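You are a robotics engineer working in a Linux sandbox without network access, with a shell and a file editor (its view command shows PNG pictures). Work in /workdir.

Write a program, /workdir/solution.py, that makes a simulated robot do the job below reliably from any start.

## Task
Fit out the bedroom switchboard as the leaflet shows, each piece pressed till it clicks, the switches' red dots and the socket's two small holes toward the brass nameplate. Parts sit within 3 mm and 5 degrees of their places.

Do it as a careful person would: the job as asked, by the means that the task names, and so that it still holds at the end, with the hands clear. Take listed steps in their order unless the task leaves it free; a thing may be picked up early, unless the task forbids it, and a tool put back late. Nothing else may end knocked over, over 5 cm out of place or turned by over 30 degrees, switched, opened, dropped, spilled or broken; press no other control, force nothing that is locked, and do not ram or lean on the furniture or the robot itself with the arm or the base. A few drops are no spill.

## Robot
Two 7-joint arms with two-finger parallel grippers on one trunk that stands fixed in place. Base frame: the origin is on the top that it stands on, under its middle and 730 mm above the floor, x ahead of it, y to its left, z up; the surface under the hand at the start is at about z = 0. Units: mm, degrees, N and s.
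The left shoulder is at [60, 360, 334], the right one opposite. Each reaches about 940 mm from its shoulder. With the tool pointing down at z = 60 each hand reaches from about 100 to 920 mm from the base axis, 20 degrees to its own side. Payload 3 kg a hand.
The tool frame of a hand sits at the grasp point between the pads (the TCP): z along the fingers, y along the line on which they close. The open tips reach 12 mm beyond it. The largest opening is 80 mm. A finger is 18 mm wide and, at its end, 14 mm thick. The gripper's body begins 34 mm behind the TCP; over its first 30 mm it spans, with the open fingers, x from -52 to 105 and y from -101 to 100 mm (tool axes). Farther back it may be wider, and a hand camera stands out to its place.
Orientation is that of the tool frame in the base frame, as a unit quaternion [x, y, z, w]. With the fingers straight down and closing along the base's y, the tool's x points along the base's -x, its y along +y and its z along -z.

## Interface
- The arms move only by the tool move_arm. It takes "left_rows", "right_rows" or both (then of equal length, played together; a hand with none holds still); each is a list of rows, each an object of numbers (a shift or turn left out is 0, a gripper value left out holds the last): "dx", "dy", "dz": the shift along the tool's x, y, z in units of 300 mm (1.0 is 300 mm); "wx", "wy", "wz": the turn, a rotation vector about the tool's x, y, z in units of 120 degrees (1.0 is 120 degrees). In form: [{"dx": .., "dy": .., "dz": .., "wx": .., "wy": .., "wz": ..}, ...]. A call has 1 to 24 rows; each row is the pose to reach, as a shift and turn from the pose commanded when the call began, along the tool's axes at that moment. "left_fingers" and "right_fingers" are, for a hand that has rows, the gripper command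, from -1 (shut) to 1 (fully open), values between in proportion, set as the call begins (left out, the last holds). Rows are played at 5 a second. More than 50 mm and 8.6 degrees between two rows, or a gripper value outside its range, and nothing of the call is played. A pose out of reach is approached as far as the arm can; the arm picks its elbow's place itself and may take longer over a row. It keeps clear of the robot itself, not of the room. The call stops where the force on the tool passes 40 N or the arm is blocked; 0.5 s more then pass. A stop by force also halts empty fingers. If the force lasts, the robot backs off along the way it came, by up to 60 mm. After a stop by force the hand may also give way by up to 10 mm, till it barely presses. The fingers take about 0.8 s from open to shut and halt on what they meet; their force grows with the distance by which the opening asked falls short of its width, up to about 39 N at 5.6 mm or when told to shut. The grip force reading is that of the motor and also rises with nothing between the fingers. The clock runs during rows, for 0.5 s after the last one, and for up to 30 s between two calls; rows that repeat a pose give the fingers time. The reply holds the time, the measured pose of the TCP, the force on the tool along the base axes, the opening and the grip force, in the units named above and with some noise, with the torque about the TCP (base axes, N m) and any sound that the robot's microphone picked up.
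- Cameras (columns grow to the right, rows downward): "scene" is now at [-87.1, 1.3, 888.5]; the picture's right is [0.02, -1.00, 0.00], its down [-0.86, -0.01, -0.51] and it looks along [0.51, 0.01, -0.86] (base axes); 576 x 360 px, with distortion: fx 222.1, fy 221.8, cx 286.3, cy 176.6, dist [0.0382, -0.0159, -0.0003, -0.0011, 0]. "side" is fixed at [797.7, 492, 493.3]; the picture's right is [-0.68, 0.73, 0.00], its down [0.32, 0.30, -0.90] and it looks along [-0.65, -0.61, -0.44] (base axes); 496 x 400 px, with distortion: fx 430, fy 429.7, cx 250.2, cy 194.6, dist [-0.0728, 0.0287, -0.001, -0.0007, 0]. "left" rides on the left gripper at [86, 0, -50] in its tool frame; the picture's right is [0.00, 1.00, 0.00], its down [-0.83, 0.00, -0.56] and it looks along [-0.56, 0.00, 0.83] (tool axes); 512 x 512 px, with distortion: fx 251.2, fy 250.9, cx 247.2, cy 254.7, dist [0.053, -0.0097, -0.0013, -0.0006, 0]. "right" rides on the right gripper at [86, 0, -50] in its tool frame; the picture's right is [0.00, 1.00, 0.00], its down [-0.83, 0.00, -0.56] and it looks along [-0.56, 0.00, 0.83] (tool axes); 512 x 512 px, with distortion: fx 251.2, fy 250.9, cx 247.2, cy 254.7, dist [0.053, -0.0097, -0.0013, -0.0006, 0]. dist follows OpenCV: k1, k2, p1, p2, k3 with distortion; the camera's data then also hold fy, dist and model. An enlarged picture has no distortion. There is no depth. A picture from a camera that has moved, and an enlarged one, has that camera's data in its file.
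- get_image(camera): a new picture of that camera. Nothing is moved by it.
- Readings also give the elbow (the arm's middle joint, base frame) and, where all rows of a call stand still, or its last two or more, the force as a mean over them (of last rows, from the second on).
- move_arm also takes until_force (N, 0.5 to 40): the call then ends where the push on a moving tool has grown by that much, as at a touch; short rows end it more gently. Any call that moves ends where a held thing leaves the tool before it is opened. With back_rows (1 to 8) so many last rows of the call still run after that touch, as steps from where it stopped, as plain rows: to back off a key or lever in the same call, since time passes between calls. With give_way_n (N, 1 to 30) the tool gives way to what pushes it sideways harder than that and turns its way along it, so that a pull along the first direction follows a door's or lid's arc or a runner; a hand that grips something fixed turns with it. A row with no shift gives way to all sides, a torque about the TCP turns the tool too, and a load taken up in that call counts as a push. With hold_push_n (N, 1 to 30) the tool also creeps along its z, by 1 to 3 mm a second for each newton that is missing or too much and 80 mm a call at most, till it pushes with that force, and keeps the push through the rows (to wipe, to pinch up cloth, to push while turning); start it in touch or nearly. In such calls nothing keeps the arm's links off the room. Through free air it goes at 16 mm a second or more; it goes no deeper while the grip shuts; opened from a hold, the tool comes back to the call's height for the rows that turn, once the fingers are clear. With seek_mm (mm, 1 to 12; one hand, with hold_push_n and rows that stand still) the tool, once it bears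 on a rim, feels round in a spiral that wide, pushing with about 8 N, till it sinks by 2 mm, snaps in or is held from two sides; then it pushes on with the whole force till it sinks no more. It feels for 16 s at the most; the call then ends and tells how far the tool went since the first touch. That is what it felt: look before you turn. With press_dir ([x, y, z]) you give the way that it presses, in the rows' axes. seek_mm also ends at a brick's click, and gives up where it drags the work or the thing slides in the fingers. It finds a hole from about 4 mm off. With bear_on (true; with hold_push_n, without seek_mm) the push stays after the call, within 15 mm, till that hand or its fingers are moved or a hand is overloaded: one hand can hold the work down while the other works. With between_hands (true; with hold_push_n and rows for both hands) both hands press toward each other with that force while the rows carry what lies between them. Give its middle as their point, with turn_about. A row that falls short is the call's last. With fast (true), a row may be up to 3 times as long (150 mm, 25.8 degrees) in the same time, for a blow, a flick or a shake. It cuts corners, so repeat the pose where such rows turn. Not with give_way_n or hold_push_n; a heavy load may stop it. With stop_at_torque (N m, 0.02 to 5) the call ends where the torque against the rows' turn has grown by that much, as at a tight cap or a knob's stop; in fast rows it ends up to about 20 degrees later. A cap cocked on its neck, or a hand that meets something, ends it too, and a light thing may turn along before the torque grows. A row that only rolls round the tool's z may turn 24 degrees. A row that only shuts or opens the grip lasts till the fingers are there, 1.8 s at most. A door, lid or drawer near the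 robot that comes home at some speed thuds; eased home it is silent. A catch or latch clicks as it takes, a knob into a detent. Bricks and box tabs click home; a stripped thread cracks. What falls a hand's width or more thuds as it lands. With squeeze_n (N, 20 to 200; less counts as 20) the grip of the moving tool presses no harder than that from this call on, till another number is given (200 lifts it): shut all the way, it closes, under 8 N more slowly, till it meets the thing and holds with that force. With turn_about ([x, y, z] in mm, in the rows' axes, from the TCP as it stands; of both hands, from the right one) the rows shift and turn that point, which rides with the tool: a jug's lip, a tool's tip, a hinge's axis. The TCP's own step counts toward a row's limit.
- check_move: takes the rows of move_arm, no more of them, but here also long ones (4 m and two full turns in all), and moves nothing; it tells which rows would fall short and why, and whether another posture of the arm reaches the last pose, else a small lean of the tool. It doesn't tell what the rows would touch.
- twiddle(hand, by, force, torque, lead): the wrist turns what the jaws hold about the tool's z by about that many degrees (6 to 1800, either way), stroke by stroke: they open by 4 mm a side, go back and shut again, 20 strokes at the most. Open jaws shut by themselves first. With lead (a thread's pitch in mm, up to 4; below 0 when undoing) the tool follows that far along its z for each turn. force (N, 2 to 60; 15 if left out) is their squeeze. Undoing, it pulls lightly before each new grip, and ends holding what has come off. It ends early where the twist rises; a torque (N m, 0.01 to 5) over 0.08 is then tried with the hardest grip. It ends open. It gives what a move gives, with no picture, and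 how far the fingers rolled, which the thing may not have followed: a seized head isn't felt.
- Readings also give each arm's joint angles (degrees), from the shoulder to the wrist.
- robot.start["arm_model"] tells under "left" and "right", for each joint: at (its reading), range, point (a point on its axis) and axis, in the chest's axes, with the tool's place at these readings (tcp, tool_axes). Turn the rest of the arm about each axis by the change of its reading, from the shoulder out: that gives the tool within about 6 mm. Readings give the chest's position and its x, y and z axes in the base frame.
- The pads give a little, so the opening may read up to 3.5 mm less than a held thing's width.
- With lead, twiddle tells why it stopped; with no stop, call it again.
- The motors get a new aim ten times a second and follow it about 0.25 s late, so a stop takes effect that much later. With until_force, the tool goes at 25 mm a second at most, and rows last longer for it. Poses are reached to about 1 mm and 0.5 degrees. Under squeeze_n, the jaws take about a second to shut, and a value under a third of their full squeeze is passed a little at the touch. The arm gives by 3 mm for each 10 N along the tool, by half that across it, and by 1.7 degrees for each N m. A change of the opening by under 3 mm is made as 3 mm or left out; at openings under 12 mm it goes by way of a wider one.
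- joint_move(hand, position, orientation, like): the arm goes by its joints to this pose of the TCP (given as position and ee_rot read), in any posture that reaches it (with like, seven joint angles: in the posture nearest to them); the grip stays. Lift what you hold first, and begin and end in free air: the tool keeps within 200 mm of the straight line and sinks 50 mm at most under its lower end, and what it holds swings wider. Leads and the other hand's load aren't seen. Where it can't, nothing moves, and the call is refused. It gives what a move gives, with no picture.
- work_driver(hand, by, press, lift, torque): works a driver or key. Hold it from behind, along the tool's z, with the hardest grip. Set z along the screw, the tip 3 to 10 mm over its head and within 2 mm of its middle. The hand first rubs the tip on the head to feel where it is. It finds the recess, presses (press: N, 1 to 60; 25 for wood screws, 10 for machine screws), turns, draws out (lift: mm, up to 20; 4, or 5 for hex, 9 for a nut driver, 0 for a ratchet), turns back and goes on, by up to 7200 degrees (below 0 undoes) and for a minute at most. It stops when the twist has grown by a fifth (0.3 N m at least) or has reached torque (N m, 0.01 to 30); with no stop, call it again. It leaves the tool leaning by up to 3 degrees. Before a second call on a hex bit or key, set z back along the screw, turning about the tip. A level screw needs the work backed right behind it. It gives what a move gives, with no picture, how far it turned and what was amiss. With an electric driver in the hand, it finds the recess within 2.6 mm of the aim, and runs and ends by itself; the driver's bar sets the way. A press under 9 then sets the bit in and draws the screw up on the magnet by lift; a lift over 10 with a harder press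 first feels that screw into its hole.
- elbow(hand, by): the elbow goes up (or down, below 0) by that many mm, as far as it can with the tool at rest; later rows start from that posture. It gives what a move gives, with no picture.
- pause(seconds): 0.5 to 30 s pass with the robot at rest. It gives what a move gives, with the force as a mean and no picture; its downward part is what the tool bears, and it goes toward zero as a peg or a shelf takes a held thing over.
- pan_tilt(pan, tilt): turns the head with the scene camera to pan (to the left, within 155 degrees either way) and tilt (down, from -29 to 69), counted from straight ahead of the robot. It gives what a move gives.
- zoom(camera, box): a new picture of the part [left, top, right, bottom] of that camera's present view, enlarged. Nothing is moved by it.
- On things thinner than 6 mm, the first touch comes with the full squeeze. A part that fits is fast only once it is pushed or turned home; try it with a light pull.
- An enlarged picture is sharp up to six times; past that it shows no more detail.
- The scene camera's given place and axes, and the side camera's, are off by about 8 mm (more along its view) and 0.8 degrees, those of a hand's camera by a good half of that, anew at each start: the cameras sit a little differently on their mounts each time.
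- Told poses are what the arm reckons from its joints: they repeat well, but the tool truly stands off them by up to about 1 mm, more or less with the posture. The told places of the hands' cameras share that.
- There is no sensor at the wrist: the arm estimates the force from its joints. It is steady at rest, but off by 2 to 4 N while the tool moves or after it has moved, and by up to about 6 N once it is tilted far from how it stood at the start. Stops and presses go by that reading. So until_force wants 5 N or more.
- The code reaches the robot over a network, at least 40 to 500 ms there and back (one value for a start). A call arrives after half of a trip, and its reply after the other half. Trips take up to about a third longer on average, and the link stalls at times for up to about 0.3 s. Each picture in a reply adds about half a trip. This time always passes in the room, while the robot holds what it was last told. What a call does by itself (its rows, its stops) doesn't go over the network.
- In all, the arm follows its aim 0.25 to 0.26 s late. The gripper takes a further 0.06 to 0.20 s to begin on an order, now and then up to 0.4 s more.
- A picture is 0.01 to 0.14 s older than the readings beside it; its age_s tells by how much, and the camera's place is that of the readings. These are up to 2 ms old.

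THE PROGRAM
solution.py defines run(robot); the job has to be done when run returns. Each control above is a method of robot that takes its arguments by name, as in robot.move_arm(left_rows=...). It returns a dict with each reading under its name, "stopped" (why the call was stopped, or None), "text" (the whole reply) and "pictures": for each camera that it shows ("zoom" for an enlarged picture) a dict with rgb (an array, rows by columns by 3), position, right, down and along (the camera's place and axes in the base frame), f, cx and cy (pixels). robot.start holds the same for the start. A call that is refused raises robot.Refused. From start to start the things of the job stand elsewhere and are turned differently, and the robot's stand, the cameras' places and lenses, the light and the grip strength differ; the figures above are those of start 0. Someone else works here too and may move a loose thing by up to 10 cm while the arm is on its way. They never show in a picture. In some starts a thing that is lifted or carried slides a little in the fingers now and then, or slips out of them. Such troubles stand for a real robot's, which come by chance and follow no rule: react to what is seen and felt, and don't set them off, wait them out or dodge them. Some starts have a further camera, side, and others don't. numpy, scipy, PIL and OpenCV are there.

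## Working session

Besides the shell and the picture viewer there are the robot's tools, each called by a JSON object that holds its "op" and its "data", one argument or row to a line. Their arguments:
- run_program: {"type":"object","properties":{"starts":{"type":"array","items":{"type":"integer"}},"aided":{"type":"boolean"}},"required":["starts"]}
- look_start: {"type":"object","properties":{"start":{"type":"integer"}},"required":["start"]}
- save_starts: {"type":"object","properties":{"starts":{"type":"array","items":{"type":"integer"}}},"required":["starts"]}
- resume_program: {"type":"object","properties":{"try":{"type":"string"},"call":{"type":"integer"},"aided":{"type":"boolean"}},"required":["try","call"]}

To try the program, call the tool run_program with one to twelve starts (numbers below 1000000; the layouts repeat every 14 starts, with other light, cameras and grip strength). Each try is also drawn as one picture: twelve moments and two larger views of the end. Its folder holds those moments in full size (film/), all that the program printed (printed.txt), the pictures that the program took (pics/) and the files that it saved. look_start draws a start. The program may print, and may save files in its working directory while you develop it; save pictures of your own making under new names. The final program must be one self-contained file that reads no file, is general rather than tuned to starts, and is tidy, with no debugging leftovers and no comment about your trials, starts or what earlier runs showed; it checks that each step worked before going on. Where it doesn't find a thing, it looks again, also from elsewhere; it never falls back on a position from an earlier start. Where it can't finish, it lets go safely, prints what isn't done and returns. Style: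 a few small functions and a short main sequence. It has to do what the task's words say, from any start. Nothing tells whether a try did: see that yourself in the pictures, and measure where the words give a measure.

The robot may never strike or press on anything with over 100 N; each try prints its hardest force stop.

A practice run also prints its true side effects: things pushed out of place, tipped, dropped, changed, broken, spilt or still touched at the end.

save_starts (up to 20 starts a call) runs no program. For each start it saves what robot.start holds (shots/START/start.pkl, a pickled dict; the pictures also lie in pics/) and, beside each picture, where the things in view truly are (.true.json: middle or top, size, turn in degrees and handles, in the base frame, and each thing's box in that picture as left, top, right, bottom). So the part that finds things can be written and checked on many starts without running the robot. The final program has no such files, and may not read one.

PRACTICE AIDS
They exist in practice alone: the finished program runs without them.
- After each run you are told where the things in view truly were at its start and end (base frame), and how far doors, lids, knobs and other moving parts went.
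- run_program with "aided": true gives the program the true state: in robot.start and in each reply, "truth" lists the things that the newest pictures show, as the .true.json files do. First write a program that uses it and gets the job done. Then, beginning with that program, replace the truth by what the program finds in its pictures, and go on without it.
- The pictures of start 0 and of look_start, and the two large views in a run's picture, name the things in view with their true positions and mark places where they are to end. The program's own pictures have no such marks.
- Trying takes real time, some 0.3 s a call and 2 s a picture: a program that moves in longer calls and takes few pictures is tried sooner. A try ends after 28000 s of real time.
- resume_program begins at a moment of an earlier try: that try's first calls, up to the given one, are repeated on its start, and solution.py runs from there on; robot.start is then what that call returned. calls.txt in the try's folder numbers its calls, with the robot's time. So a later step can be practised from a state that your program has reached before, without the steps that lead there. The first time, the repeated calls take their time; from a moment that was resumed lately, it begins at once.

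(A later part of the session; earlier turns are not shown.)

View /workdir/pics/a.png

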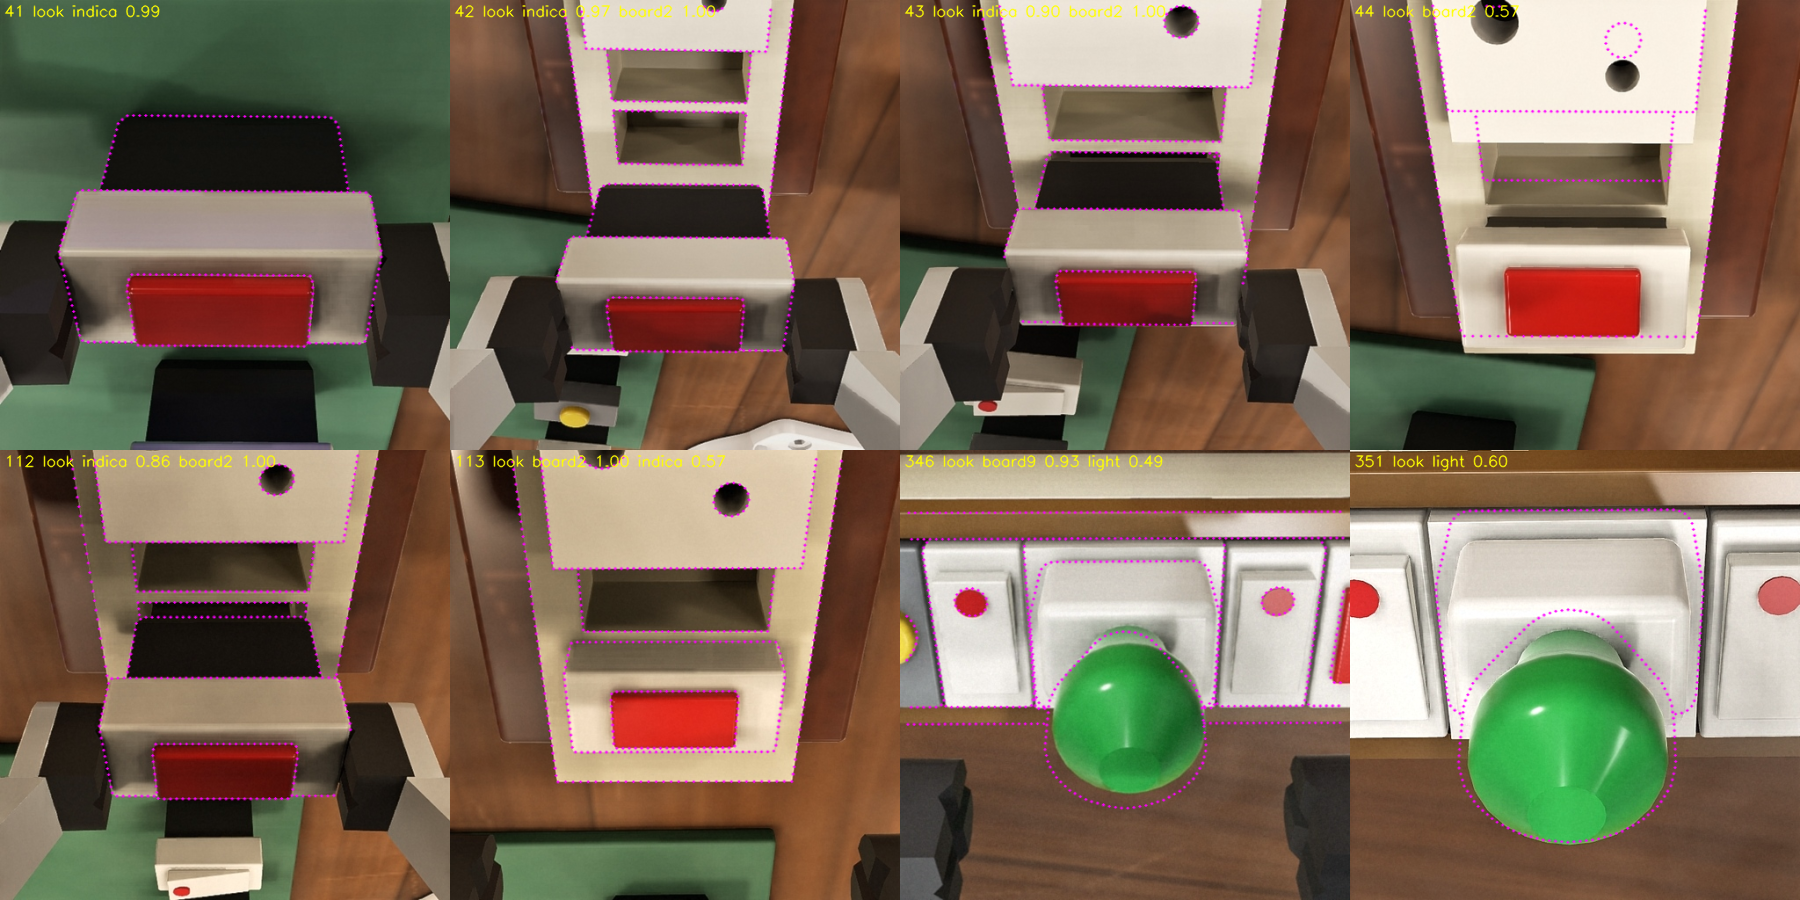

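```bash
cd /workdir && ls -la . src dev && wc -l src/*.py && cat src/a_geometry.py src/b_models.py
```

```text
.:
total 92
drwxr-xr-x  8 agent agent  4096 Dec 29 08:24 .
drwxr-xr-x 22 root  root   4096 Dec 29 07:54 ..
drwxr-xr-x  3 agent agent  4096 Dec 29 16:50 dev
drwxr-xr-x  2 agent agent  4096 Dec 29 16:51 pics
drwxr-xr-x 47 agent agent  4096 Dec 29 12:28 runs
drwxr-xr-x 16 agent agent  4096 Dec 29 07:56 shots
-rw-r--r--  1 agent agent 59935 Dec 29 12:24 solution.py
drwxr-xr-x  2 agent agent  4096 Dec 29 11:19 src
drwxr-xr-x  3 agent agent  4096 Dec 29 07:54 start0

dev:
total 180
drwxr-xr-x 3 agent agent  4096 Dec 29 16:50 .
drwxr-xr-x 8 agent agent  4096 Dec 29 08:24 ..
-rw-r--r-- 1 agent agent  2864 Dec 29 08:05 base.py
-rwxr-xr-x 1 agent agent   221 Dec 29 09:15 build.sh
-rw-r--r-- 1 agent agent   985 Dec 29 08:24 collect.py
-rw-r--r-- 1 agent agent  4550 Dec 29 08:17 core0.py
-rw-r--r-- 1 agent agent  1131 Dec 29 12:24 drop.py
-rw-r--r-- 1 agent agent   345 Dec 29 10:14 err.py
-rw-r--r-- 1 agent agent   922 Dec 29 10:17 k1.py
-rw-r--r-- 1 agent agent  1089 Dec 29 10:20 k2.py
-rw-r--r-- 1 agent agent  1242 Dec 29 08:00 leaf.py
-rw-r--r-- 1 agent agent  1815 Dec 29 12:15 lib.py
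-rw-r--r-- 1 agent agent   967 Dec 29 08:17 m1.py
-rw-r--r-- 1 agent agent  2290 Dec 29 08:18 m2.py
-rw-r--r-- 1 agent agent  1224 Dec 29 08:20 m3.py
-rw-r--r-- 1 agent agent  1557 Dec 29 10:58 mkresume.py
-rw-r--r-- 1 agent agent   176 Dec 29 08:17 mount006.npy
-rw-r--r-- 1 agent agent   176 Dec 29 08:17 mount007.npy
-rw-r--r-- 1 agent agent  1461 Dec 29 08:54 mounts008.pkl
-rw-r--r-- 1 agent agent   229 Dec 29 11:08 off.py
-rw-r--r-- 1 agent agent  1349 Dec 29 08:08 ortho.py
-rw-r--r-- 1 agent agent  1480 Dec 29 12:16 plan_test.py
-rw-r--r-- 1 agent agent  4709 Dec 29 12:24 rec.py
-rw-r--r-- 1 agent agent 12877 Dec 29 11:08 resume.py
-rw-r--r-- 1 agent agent   595 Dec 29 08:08 sheet.py
-rw-r--r-- 1 agent agent   746 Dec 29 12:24 show.py
drwxr-xr-x 2 agent agent  4096 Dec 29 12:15 src_017
-rw-r--r-- 1 agent agent   255 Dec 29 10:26 sub.py
-rw-r--r-- 1 agent agent   369 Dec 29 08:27 t1.py
-rw-r--r-- 1 agent agent  1509 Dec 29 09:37 t10.py
-rw-r--r-- 1 agent agent  2187 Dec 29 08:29 t2.py
-rw-r--r-- 1 agent agent  3504 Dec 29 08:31 t3.py
-rw-r--r-- 1 agent agent  1499 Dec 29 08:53 t4.py
-rw-r--r-- 1 agent agent  1733 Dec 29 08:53 t5.py
-rw-r--r-- 1 agent agent   859 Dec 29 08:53 t6.py
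-rw-r--r-- 1 agent agent   915 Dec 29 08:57 t7.py
-rw-r--r-- 1 agent agent   685 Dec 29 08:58 t8.py
-rw-r--r-- 1 agent agent   589 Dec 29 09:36 t9.py
-rwxr-xr-x 1 agent agent   196 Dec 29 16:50 tr.sh
-rw-r--r-- 1 agent agent  2790 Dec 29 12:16 tumble_test.py

src:
total 72
drwxr-xr-x 2 agent agent  4096 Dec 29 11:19 .
drwxr-xr-x 8 agent agent  4096 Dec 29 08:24 ..
-rw-r--r-- 1 agent agent  1932 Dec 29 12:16 a_geometry.py
-rw-r--r-- 1 agent agent  6225 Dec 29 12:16 b_models.py
-rw-r--r-- 1 agent agent 11541 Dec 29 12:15 c_vision.py
-rw-r--r-- 1 agent agent  8651 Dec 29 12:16 d_arm.py
-rw-r--r-- 1 agent agent  6544 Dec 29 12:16 e_plan.py
-rw-r--r-- 1 agent agent 19202 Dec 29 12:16 f_job.py
   75 src/a_geometry.py
  118 src/b_models.py
  237 src/c_vision.py
  165 src/d_arm.py
  134 src/e_plan.py
  377 src/f_job.py
 1106 total
"""Fit out the bedroom switchboard as its leaflet shows.

Every thing is a set of convex shapes whose outline is fitted to the edges in the
hand cameras' pictures. A piece goes straight to its seat where one hand reaches
both, else by way of a free spot on the table. Lengths are in mm, angles in degrees.
"""
from contextlib import suppress
from copy import copy
from dataclasses import dataclass
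from functools import cache
from heapq import heappop, heappush
from itertools import count, product

import cv2
import numpy as np
from numpy.linalg import inv, norm
from scipy.optimize import least_squares
from scipy.spatial import ConvexHull
from scipy.spatial.transform import Rotation


class Setback(Exception):
    """A step did not work out; it may be tried again after a new look."""


# ---------------------------------------------------------------- poses (4 x 4)

def rigid(rotation, position):
    T = np.eye(4)
    T[:3, :3], T[:3, 3] = rotation.as_matrix(), position
    return T


def pose(x=0, y=0, z=0, yaw=0, pitch=0):
    return rigid(Rotation.from_euler("ZY", [yaw, pitch], degrees=True), (x, y, z))


def turns(*yaws):
    return [pose(yaw=yaw) for yaw in yaws]


def hand_pose(x, y, z, yaw, lean=0):
    """Fingers down; a lean points them toward the side that the camera is on."""
    return pose(x, y, z, yaw, 180 + lean)


def twist(v):
    return rigid(Rotation.from_rotvec(v[3:6], degrees=True), v[:3])


def untwist(T):
    return np.r_[T[:3, 3], Rotation.from_matrix(T[:3, :3]).as_rotvec(degrees=True)]


def apply(T, points):
    return np.asarray(points, float) @ T[:3, :3].T + T[:3, 3]


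def raised(T, dz):
    return pose(z=dz) @ T


def heading(T):
    return np.degrees(np.arctan2(-T[0, 1], T[1, 1]))


def tilt(T):
    return np.degrees(np.arccos(np.clip(T[2, 2], -1, 1)))


def near(A, B, mm, degrees):
    gap = untwist(inv(A) @ B)
    return norm(gap[:3]) <= mm and norm(gap[3:]) <= degrees


# ---------------------------------------------------------------- the things

WHITE, GREY, BLACK = (225, 225, 225), (120, 120, 138), (22, 23, 26)
RED, YELLOW, BRASS = (210, 32, 32), (222, 188, 45), (175, 135, 45)
CREAM, SHADE, COAL = (226, 223, 203), (108, 106, 94), (48, 48, 56)
BROWN, MAHOGANY, GREEN = (118, 80, 46), (66, 32, 30), (30, 135, 50)
MAT, WOOD = (68, 122, 98), (128, 85, 58)


@dataclass(eq=False)
class Shape:
    """A convex solid or a flat patch."""
    points: np.ndarray
    colour: tuple
    shade: int = 0          # +1: brighter than what lies round it, -1: darker
    weight: float = 1.0     # how far its outline is trusted
    mark: bool = False      # tells its thing from others, so it has to be seen

    def __post_init__(self):
        flat = np.linalg.matrix_rank(self.points - self.points[0], 1e-3) < 3
        self.planes = None if flat else np.unique(ConvexHull(self.points).equations.round(4), axis=0)

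    def moved(self, T):
        return Shape(apply(T, self.points), self.colour, self.shade, self.weight)


def block(width, depth, low, high, x=0, y=0, radius=0):
    corners = np.array(list(product((-1, 1), repeat=3)))[:, None]
    ball = np.array([d for d in product(range(3), repeat=3) if 1 in d], float)
    ball = radius * ball / norm(ball, axis=1)[:, None] if radius else np.zeros((1, 3))
    half = np.array([width, depth, high - low]) / 2 - radius
    return (corners * (half + ball)).reshape(-1, 3) + (x, y, (low + high) / 2)


def lathe(*rings, x=0, y=0):
    a = np.linspace(0, 2 * np.pi, 24, endpoint=False)
    return np.vstack([np.c_[x + r * np.cos(a), y + r * np.sin(a), 0 * a + z] for r, z in rings])


def module(width, colour, *features, radius=1):
    body = np.vstack([block(width - 3.6, 38.7, 3, 20), block(width - 5.6, 36.7, 0, 0)])
    flange = Shape(block(width, 45, 20, 32, radius=radius), colour, int(colour == WHITE), mark=True)
    return [Shape(body, BLACK, -1), flange, *features]


def frame_bar(width, depth, x, y):
    """One of the cover frame's four bars, which shows best by its top."""
    return [Shape(block(width, depth, 0, 9, x, y), BROWN, weight=0),
            Shape(block(width, depth, 9, 9, x, y), BROWN, mark=True)]


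ROCKER = np.vstack([block(18, 0, 32, 36.4, y=-16.9), block(18, 0, 32, 32.9, y=16.9)])
DOT = apply(pose(0, -11.4, 37.1, 90, 6), lathe((3.55, 0), (3.55, -0.7)))
SHAPES = {
    "socket": module(45.2, WHITE, *[Shape(lathe((r, 32), x=x, y=y), SHADE, -1, mark=True)
                                    for r, x, y in ((3, -9.5, -9), (3, 9.5, -9), (4, 0, 12.5))], radius=0),
    "regulator": module(45.2, GREY, Shape(lathe((2.95, 32), (2.95, 41), (2.1, 42)), BRASS, mark=True)),
    "indicator": module(22.3, WHITE, Shape(block(13.8, 25.8, 32, 34.8, radius=0.5), RED, -1, mark=True)),
    "bell": module(22.3, GREY, Shape(lathe((8, 32), (8, 34.6), (7, 35.5)), YELLOW, mark=True)),
    "switch": module(22.3, WHITE, Shape(ROCKER, WHITE, weight=0), Shape(DOT, RED, -1, mark=True)),
    "frame": [*frame_bar(208.4, 6.5, 0, -26.75), *frame_bar(208.4, 6.5, 0, 26.75),
              *frame_bar(20.8, 60, -114.6, 0), *frame_bar(20.8, 60, 114.6, 0)],
    "knob": [Shape(lathe((14.9, 0), (14.9, 14), (10, 17)), COAL, -1, mark=True)],
    "light": [*[Shape(lathe((1.5, 0), (2.45, 2), (2.45, 15), x=x), BRASS, weight=0.3) for x in (-9.5, 9.5)],
              Shape(block(36.2, 24.2, 15, 37, radius=3.1), WHITE, 1, mark=True),
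              Shape(lathe((7.5, 37), (13.3, 52), (13, 59.5), (5, 67)), GREEN, weight=0.5, mark=True)],
}

# The turns of a piece that are easily mistaken for one another, and those with which it fits its seat.
ALIKE = dict.fromkeys(SHAPES, turns(0)) | {"socket": turns(0, 90, 180, 270), "regulator": turns(0, 90),
                                           "switch": turns(0, 180), "knob": [pose(), pose(z=17, pitch=180)]}
SAME = dict.fromkeys(SHAPES, turns(0, 180)) | {"socket": turns(0), "switch": turns(0),
                                               "knob": turns(*range(0, 360, 30))}
STAND = {"frame": 8, "light": 3}                    # how high their holders lift them
ENTRY = {"frame": 12, "knob": 10, "light": 15}      # how deep they go in (else 20)

# The leaflet's steps: what goes where on the board (x along it, -y toward the nameplate).
STEPS = [("socket", pose(-34.5, 0, 32)), ("regulator", pose(80.5, 0, 32)),
         ("indicator", pose(-92, 0, 32)), ("bell", pose(23, 0, 32)),
         ("switch", pose(-69, 0, 32)), ("switch", pose(0, 0, 32)), ("switch", pose(46, 0, 32)),
         ("frame", pose(0, 0, 52)), ("knob", pose(80.5, 0, 64)), ("light", pose(-34.5, -9, 49))]


def board_shapes(done):
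    """The switchboard with its first few pieces in place."""
    shapes = [Shape(block(290, 110, 0, 18), MAHOGANY, weight=0),
              Shape(block(70, 14, 18.8, 18.8, y=-42.5), YELLOW, 1),
              Shape(block(250, 60, 18, 52), CREAM, 1)]
    for kind, seat in STEPS[done:7]:
        width = np.ptp(SHAPES[kind][0].points[:, 0]) + 1
        shapes.append(Shape(block(width, 39.7, 52, 52, x=seat[0, 3]), SHADE, -1))
    return shapes + [shape.moved(seat) for kind, seat in STEPS[:done] for shape in SHAPES[kind]]


def cloud(shapes, T=np.eye(4)):
    return apply(T, np.vstack([shape.points for shape in shapes]))


@cache
def middle(kind):
    """A piece's centre of mass."""
    solids = [shape.points for shape in SHAPES[kind] if shape.planes is not None]
    return np.average([(p.min(0) + p.max(0)) / 2 for p in solids], 0, [ConvexHull(p).volume for p in solids])


def grounded(kind, turn):
    """The piece so turned, touching the level z = 0, its middle over the origin."""
    T = rigid(turn, -turn.apply(middle(kind)))
    return raised(T, -cloud(SHAPES[kind], T)[:, 2].min())


def rests(kind):
    """How a piece can lie on a level top: on its foot, on its head, and on either kind of side."""
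    faces = ConvexHull(cloud(SHAPES[kind]) - middle(kind)).equations
    downs = [faces[np.argmax(faces[:, 3] - 100 * (faces[:, :3] @ side < 0.85)), :3] for side in np.eye(3)[::-1]]
    toppled = [grounded(kind, Rotation.align_vectors([(0, 0, -1)], [down])[0]) for down in downs]
    return [pose()] + {"frame": [], "light": toppled[1:], "knob": toppled[:2]}.get(kind, toppled)
```

```bash
cd /workdir && cat src/c_vision.py src/d_arm.py
```

```text
# ---------------------------------------------------------------- seeing

def camera_pose(picture):
    axes = np.c_[picture["right"], picture["down"], picture["along"]]
    return rigid(Rotation.from_matrix(axes), picture["position"])


def tone(rgb):
    return np.sqrt(np.float32(rgb) / 255)


class View:
    """An undistorted picture, its camera, and the solids in the way (base frame)."""

    def __init__(self, picture, mount, hand):
        self.image = cv2.GaussianBlur(tone(picture["rgb"]), (0, 0), 1.0)
        self.f, self.centre = picture["f"], np.array([picture["cx"], picture["cy"]])
        self.told = camera_pose(picture)
        self.camera = self.told @ mount
        self.hand, self.blockers = hand, list(hand)

    def pixels(self, points, camera=None):
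        seen = apply(inv(self.camera if camera is None else camera), points)
        return self.f * seen[..., :2] / np.maximum(seen[..., 2:], 5) + self.centre

    def on_level(self, pixel, z):
        ray = self.camera[:3, :3] @ np.r_[(pixel - self.centre) / self.f, 1]
        return self.camera[:3, 3] + ray * (z - self.camera[2, 3]) / ray[2]

    def sample(self, pixels):
        return cv2.remap(self.image, np.float32(pixels), None, cv2.INTER_LINEAR, borderMode=cv2.BORDER_REPLICATE)

    def inside(self, pixels):
        return ((pixels > 6) & (pixels < np.array(self.image.shape[1::-1]) - 7)).all(-1)


def hidden(points, eye, planes):
    """Which of the points lie behind the convex solid, seen from the eye?"""
    ends = points + (eye - points) / norm(eye - points, axis=1)[:, None]
    a = planes[:, :3] @ eye + planes[:, 3] - 0.25
    b = ends @ planes[:, :3].T + planes[:, 3] - 0.25
    t = a / np.where(a == b, 1e-9, a - b)
    return np.where(a >= b, t, 0).max(1).clip(0) < np.where(a < b, t, 1).min(1).clip(max=1)


def rim(view, shape, T):
    """Evenly spaced points (thing's frame) on a shape's outline, with their outward normals."""
    ahead = apply(inv(view.camera) @ T, shape.points)[:, 2] - 15
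    if ahead.max() < 5:
        return np.zeros((0, 3)), np.zeros((0, 2))
    a, b = np.nonzero((ahead[:, None] > 0) & (ahead < 0))
    t = (ahead[a] / (ahead[a] - ahead[b]))[:, None]
    points = np.vstack([shape.points[ahead > 0], shape.points[a] * (1 - t) + shape.points[b] * t])
    corners, depth = view.pixels(apply(T, points)), apply(inv(view.camera) @ T, points)[:, 2]
    a = cv2.convexHull(np.float32(corners), returnPoints=False)[:, 0]
    b = np.roll(a, -1)
    side = corners[b] - corners[a]
    length = norm(side, axis=1) + 1e-9
    run = np.r_[0, np.cumsum(length)]
    number = int(np.clip(run[-1] / 7, 16, 1500))
    along = (np.arange(number) + 0.5) * run[-1] / number
    k = np.searchsorted(run, along) - 1
    t = (along - run[k]) / length[k]
    t = (t * depth[a[k]] / (t * depth[a[k]] + (1 - t) * depth[b[k]]))[:, None]
    return points[a[k]] * (1 - t) + points[b[k]] * t, side[k, ::-1] * (1, -1) / length[k, None]


def outline(view, shapes, T):
    """The visible outline: points (thing's frame), normals in the picture, and whose they are."""
    rims = [(*rim(view, shape, T), k) for k, shape in enumerate(shapes) if shape.weight]
    points, normals = (np.vstack([r[i] for r in rims]) for i in (0, 1))
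    owner = np.concatenate([np.full(len(r[0]), r[2]) for r in rims])
    eye = view.camera[:3, 3]
    seen = view.inside(view.pixels(apply(T, points)))
    for k, shape in enumerate(shapes):
        if shape.planes is not None:
            test = seen & (owner != k)
            seen[test] = ~hidden(points[test], apply(inv(T), eye), shape.planes)
    for shape in view.blockers:
        if shape.planes is not None:
            seen[seen] = ~hidden(apply(T, points[seen]), eye, shape.planes)
    return points[seen], normals[seen], owner[seen]


@dataclass
class Match:
    """Points of an outline and the picture's edges next to them."""
    points: np.ndarray
    normals: np.ndarray
    owner: np.ndarray
    edges: np.ndarray
    weight: np.ndarray
    scale: float            # pixels per mm

    def gaps(self, view, T, camera=None):
        return ((view.pixels(apply(T, self.points), camera) - self.edges) * self.normals).sum(1) / self.scale


def match(view, shapes, T, reach):
    """Find the best edge within `reach` mm across each point of the outline."""
    points, normals, owner = outline(view, shapes, T)
    if len(points) < 12:
        raise Setback("too little of the thing is in view")
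    pixels = view.pixels(apply(T, points))
    scale = view.f / np.median(apply(inv(view.camera) @ T, points)[:, 2])
    span = max(3, int(reach * scale))
    steps = np.arange(-span - 2, span + 3)
    lines = pixels[:, None] + steps[:, None] * normals[:, None]
    profile = sum(view.sample(lines + k * normals[:, None, ::-1] * (1, -1)) for k in (-2, 0, 2)) / 3
    slope = profile[:, 2:] - profile[:, :-2]
    strength = norm(slope, axis=2)
    strength[np.array([s.shade for s in shapes])[owner, None] * slope.sum(2) > 0] *= 0.2
    before, at, after = strength[:, :-2], strength[:, 1:-1], strength[:, 2:]
    merit = (at >= np.maximum(np.maximum(before, after), 0.02)) * at / (at + 0.06)
    best = np.arange(len(points)), (merit * np.exp(-(steps[2:-2] / span) ** 2)).argmax(1)
    shift = (before - after)[best] / (2 * (before - 2 * at + after)[best] - 1e-9)
    edges = pixels + (steps[2:-2][best[1]] + shift.clip(-0.5, 0.5))[:, None] * normals
    weight = merit[best] * np.array([s.weight for s in shapes])[owner]
    return Match(points, normals, owner, edges, weight, scale)


def tint_gap(seen, colour):
    """How far a seen tone is from a paint's hue, allowing for glare."""
    paints = tone([np.add(colour, glare * np.subtract(255, colour)) for glare in (0, 0.15, 0.3, 0.5)])
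    return norm(seen / norm(seen) - paints / norm(paints, axis=1)[:, None], axis=1).min()


def support(view, shapes, T):
    """From 0 to 1: how well the picture bears out the thing, each of its marks included."""
    m = match(view, shapes, T, 1.5)
    good = (m.weight > 0) & (abs(m.gaps(view, T)) < max(0.5, 1.2 / m.scale))
    inner = view.sample((m.edges - max(2, 1.3 * m.scale) * m.normals)[None])[0]
    scores = [good.mean()]
    for k, shape in enumerate(shapes):
        own = m.owner == k
        if shape.mark and own.sum() >= 8:
            scores += [good[own].mean() + 0.2, 1.6 - 5 * tint_gap(np.median(inner[own], axis=0), shape.colour)]
    return min(scores)


def refine(view, shapes, guess, slack, axes, start):
    """Shift and turn the guess, by about `slack` along and about `axes`, till its outline meets the edges."""
    def moved(x):
        return axes @ twist(x * slack) @ inv(axes) @ guess

    x = start / slack
    for reach in np.geomspace(np.clip(slack[:3].max(), 1.5, 4), 0.8, 6):
        m = match(view, shapes, moved(x), reach)
        gaps = m.gaps(view, moved(x))
        rates = np.array([m.gaps(view, moved(x + 0.01 * unit)) - gaps for unit in np.eye(6)]) / 0.01
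        step = np.zeros(6)
        for tolerance in reach / np.array([1, 2, 3, 4]):
            weight = m.weight ** 2 / (1 + ((gaps + step @ rates) / tolerance) ** 2)
            weight *= (1500 * m.scale / view.f) ** 2 / (weight.sum() + 1e-9)
            step = -np.linalg.solve(rates * weight @ rates.T + np.eye(6), rates * weight @ gaps + x)
        x = x + step
    return moved(x)


def fit(view, shapes, guess, slack, axes=None):
    """The best supported pose near the guess, and its support."""
    slack = np.array(slack, float)
    axes = pose(*apply(guess, cloud(shapes).mean(0))) if axes is None else axes
    ladders = [5 * np.arange(-(size // 5), size // 5 + 1) for size in slack]
    best = guess, 0.0
    for start in sorted(product(*ladders), key=lambda start: norm(start / slack))[:49]:
        try:
            T = refine(view, shapes, guess, slack, axes, np.array(start))
            best = max(best, (T, support(view, shapes, T)), key=lambda found: found[1])
        except Setback:
            continue
        if best[1] > 0.88:
            break
    return best


def best_fit(view, shapes, guesses, variants, slack):
    """The best of the fits from several guesses, each in several variants; the first where they are as good."""
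    best = None, -1
    for guess, variant in product(guesses, variants):
        found = fit(view, shapes, guess @ variant, slack)
        best = found if found[1] > best[1] + 0.03 else best
        if best[1] > 0.93:
            break
    return best


def traits(image):
    """Mostly hue, which shadows leave alone, and a little brightness."""
    length = norm(image, axis=2, keepdims=True) + 0.05
    return np.float32(np.dstack([image / length, 0.2 * length]))


def sketch(view, shapes, T, middle, ground, shrink):
    """The thing as it would look round that pixel on a rim of ground, and the mask of what is drawn."""
    corners = [(view.pixels(apply(T, shape.points)) - middle) / shrink for shape in shapes]
    half = abs(np.vstack(corners)).max(0).astype(int) + 4
    size = 2 * half + 1
    paint, mask = np.full((*3 * size[::-1], 3), ground, np.uint8), np.zeros(size[::-1], np.uint8)
    heights = [apply(T, shape.points)[:, 2] for shape in shapes]
    for k in np.argsort([z.max() for z in heights], kind="stable"):
        spots, top = np.int32(3 * (corners[k] + half + 0.5)), heights[k] >= heights[k].max() - 6
        cv2.fillConvexPoly(mask, cv2.convexHull(spots // 3), 1)
        cv2.fillConvexPoly(paint, cv2.convexHull(spots), np.multiply(shapes[k].colour, 0.55))
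        cv2.fillConvexPoly(paint, cv2.convexHull(spots[top]), shapes[k].colour)
    paint = cv2.GaussianBlur(cv2.resize(tone(paint), size, interpolation=cv2.INTER_AREA), (0, 0), 0.6)
    return traits(paint), np.float32(cv2.dilate(mask, np.ones((5, 5), np.uint8)))


def sightings(view, shapes, rest, ground, number, span):
    """The likeliest poses, with their scores, of a thing that lies as `rest` somewhere in the view."""
    points = cloud(shapes, rest)
    middle = points.min(0) + np.ptp(points, axis=0) * (0.5, 0.5, 0.85)
    shrink, step = (4, 4) if np.ptp(points) > 150 else (2, 15)
    image = traits(cv2.resize(view.image, None, fx=1 / shrink, fy=1 / shrink, interpolation=cv2.INTER_AREA))
    pad, tile = 150, 128 // shrink
    scores, yaws = np.full(image.shape[:2], -1.0), np.zeros(image.shape[:2])
    image = cv2.copyMakeBorder(image, pad, pad, pad, pad, cv2.BORDER_REPLICATE)

    def placed(pixel, yaw):
        return pose(*view.on_level(pixel, middle[2]), yaw) @ pose(*-middle) @ rest

    for row, column, yaw in product(range(0, len(scores), tile), range(0, len(scores.T), tile), range(0, span, step)):
        pixel = shrink * (np.array([column, row]) + tile / 2)
        paint, mask = sketch(view, shapes, placed(pixel, yaw), pixel, ground, shrink)
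        best = scores[row:row + tile, column:column + tile]
        top, left = np.array([row, column]) + pad - np.array(mask.shape) // 2
        crop = image[top:top + len(mask) + len(best) - 1, left:left + len(mask.T) + len(best.T) - 1]
        score = np.nan_to_num(cv2.matchTemplate(crop, paint, cv2.TM_CCOEFF_NORMED, mask=mask), posinf=0, neginf=0)
        yaws[row:row + tile, column:column + tile][score > best] = yaw
        np.maximum(best, score, out=best)
    found = []
    for _ in range(number):
        row, column = np.unravel_index(scores.argmax(), scores.shape)
        found.append((scores[row, column], placed(shrink * np.array([column + 0.5, row + 0.5]) - 0.5, yaws[row, column])))
        cv2.circle(scores, (int(column), int(row)), 9, -1, -1)
    return found
# ---------------------------------------------------------------- the arms

TRAVEL = 135                            # height of the grasp point on its way across the table
CAMERA = (86, 0, -50)                   # a hand camera's place in the tool's frame
PARKED = [-59, -22, 0, 154, 0, 49, -29]  # joint angles of an arm that waits at its side


def hand_shapes(opening):
    tips = [block(18, 14, -11, 12, y=side * (opening / 2 + 7.5)) for side in (-1, 1)]
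    roots = [np.vstack([block(19, 11, -11, -11, y=side * (opening / 2 + 9)),
                        block(22, 22, -45, -45, y=side * (opening / 2 + 20))]) for side in (-1, 1)]
    return [Shape(points, BLACK) for points in tips + roots + [block(64, 200, -100, -36.5)]]


def upright(T):
    """The hand swung to point straight down from where its wrist is at T."""
    shift = -207 * T[:2, 2]
    return hand_pose(*T[:2, 3] + shift, max(T[2, 3], TRAVEL + 0.6 * norm(shift)), heading(T))


class Arm:
    def __init__(self, robot, side):
        self.robot, self.side, self.sign = robot, side, 1 if side == "left" else -1
        start = robot.start
        self.shoulder = np.add(start["chest position"], start["arm_model"][side]["point"][0])
        self.offset = np.eye(4)                             # from the told tool pose to where the camera puts it
        self.read(start)
        self.aim = self.at                                  # the pose last commanded
        self.lens = start["pictures"][side]
        self.eye = inv(self.at) @ camera_pose(self.lens)    # the camera in the tool's frame
        self.eye[:3, 3] = CAMERA
        self.mount = np.eye(4)                              # how the camera truly sits, from that
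        self.fingers = 1.0                                  # the gripper command
        self.parked = self.clicked = self.calibrated = False

    def read(self, reply):
        self.at = self.offset @ rigid(Rotation.from_quat(reply[self.side + "_ee_rot"]), reply[self.side + "_position"])
        self.opening = reply[self.side + "_width"]
        self.force = np.array(reply[self.side + "_contact_force"])

    def play(self, poses, opening=None, **options):
        """Pass through these poses; True if nothing stopped the hand."""
        if opening is not None:
            self.fingers = float(np.clip(opening / 40 - 1, -1, 1))
        self.parked = False
        for k in range(0, len(poses), 24):
            steps = [untwist(inv(self.aim) @ T) / np.repeat([300, 120], 3) for T in poses[k:k + 24]]
            rows = [dict(zip(("dx", "dy", "dz", "wx", "wy", "wz"), step.tolist())) for step in steps]
            reply = self.robot.move_arm(**{self.side + "_rows": rows, self.side + "_fingers": self.fingers}, **options)
            self.read(reply)
            self.clicked |= any(sound in str(reply.get("heard")) for sound in ("snap", "click"))
            if reply["stopped"] or self.side + " hand out of reach" in reply["text"]:
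                self.aim = self.at
                return False
            self.aim = poses[k:k + 24][-1]
        return True

    def glide(self, poses, opening=None, **options):
        """The same with nothing to push against, so that the next move makes up for the arm's sag."""
        free = self.play(poses, opening, **options)
        self.aim = pose(*(self.at - self.aim)[:3, 3]) @ self.aim
        return free

    def swing(self, T):
        """The hand's heading from its arm's direction, within what the wrist can turn, and that direction."""
        out = T[:2, 3] - self.shoulder[:2]
        bearing = np.degrees(np.arctan2(out[1], out[0]))
        low = -226 if self.sign > 0 else -134
        return (heading(T) - bearing - low) % 360 + low, bearing

    def wrist(self, T):
        """The wrist's centre, from the shoulder."""
        flange = T[:3, 3] - 207 * T[:3, 2] - self.shoulder
        out = flange * (1, 1, 0)
        out -= (out @ T[:3, 2]) * T[:3, 2]
        return flange - 88 * out / norm(out)

    def reaches(self, T):
        """Is the pose within reach, short of where the fingers point along the forearm?"""
        wrist = self.wrist(T)
        far = norm(wrist[:2])
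        outward = np.degrees(np.arcsin(T[:2, 2] @ wrist[:2] / far))
        return (far > 222 and norm(wrist) < 690 and outward < max(2, 0.13 * (far - 330))
                and -190 < self.sign * self.swing(T)[0] < 100)

    def path(self, A, B, step=40):
        """Poses from A to B that keep the wrist off the shoulder and within its turn."""
        turn = sum(self.swing(B)) - sum(self.swing(A))
        rest = untwist(inv(A) @ pose(yaw=-turn) @ B)[3:]

        def on_way(t):
            T = pose(yaw=t * turn) @ A @ twist(np.r_[0, 0, 0, t * rest])
            T[:3, 3] = (1 - t) * A[:3, 3] + t * B[:3, 3]
            wrist = self.wrist(T)[:2]
            room = min(norm(self.wrist(A)[:2]), norm(self.wrist(B)[:2]), 230)
            T[:2, 3] += wrist / norm(wrist) * max(0, room - norm(wrist))
            return T

        times = np.linspace(0, 1, 60)
        poses = [on_way(t) for t in times]
        gaps = [untwist(inv(P) @ Q) for P, Q in zip(poses, poses[1:])]
        run = np.cumsum([0] + [max(norm(g[:3]) / step, norm(g[3:]) / 7) for g in gaps])
        marks = np.linspace(0, run[-1], int(run[-1]) + 2)[1:-1]
        return [on_way(t) for t in np.interp(marks, run, times)] + [B]

    def travel(self, T, opening=None):
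        """Up, across with the fingers straight down, and down to T."""
        up, over = (raised(P, max(0, TRAVEL - P[2, 3])) for P in (self.aim, T))
        stops = [self.aim, up, upright(up), upright(over), over, T]
        legs = [self.path(A, B) for A, B in zip(stops, stops[1:]) if not near(A, B, 1, 1)]
        if not self.glide(sum(legs, []) + [T], opening) or not near(self.at, T, 12, 3):
            raise Setback(f"the {self.side} hand did not get where it was sent")

    def feel(self, T, force=8, step=5):
        """Go straight to T, gently; False if the hand met something on the way."""
        return self.glide(self.path(self.aim, T, step) + [T], until_force=force)

    def settle(self, T):
        """Bring the hand to a pose close by, as exactly as it goes."""
        self.glide(self.path(self.aim, T, 4) + [T] * 2)
        for _ in range(4):
            if not near(self.at, T, 0.6, 0.3):
                self.glide([self.aim @ twist(untwist(inv(self.at) @ T) / 2)] * 2)

    def seek(self):
        """Feel round in a small spiral for the hole below."""
        self.glide([self.aim] * 2, hold_push_n=8, seek_mm=3, press_dir=(-self.aim[2, :3]).tolist())

    def park(self):
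        """Out to the side; by the joints if the arm has got into a posture that it can't leave otherwise."""
        if self.parked:
            return
        T = hand_pose(self.shoulder[0] + 200, self.shoulder[1] + self.sign * 330, 260, self.sign * 30)
        try:
            self.travel(T)
        except Setback:
            self.play(self.path(self.aim, raised(self.aim, 300 - self.aim[2, 3])))
            self.read(self.robot.joint_move(hand=self.side, position=T[:3, 3].tolist(), like=PARKED,
                                            orientation=Rotation.from_matrix(T[:3, :3]).as_quat().tolist()))
            self.aim = self.at
        self.parked = True

    def grip(self, opening):
        """Open the fingers that wide, or shut them on something."""
        if not any(self.play([self.aim] * 5, opening) and self.opening > opening - 3 for _ in range(3)):
            raise Setback(f"the {self.side} fingers are hindered")

    def look(self, points=None, margin=8):
        """A picture enlarged on these points (base frame), or all that the camera sees."""
        size = np.array(self.lens["rgb"].shape[1::-1])
        low, high = np.zeros(2), size
        if points is not None:
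            seen = apply(inv(self.at @ self.eye @ self.mount), points)
            pixels = self.lens["f"] * seen[:, :2] / seen[:, 2:].clip(20) + (self.lens["cx"], self.lens["cy"])
            pad = margin * self.lens["f"] / max(np.median(seen[:, 2]), 20)
            low, high = (pixels.min(0) - pad).clip(0, size), (pixels.max(0) + pad).clip(0, size)
        side = min(max(*(high - low), 86), *size)
        corner = ((low + high - side) / 2).clip(0, size - side)
        reply = self.robot.zoom(camera=self.side, box=np.r_[corner, corner + side].tolist())
        picture = reply["pictures"]["zoom"]
        shift = pose(*picture["position"] - apply(self.at, CAMERA))
        self.offset, self.at, self.aim = shift @ self.offset, shift @ self.at, shift @ self.aim
        return View(picture, self.mount, [s.moved(self.at) for s in hand_shapes(self.opening)])
```

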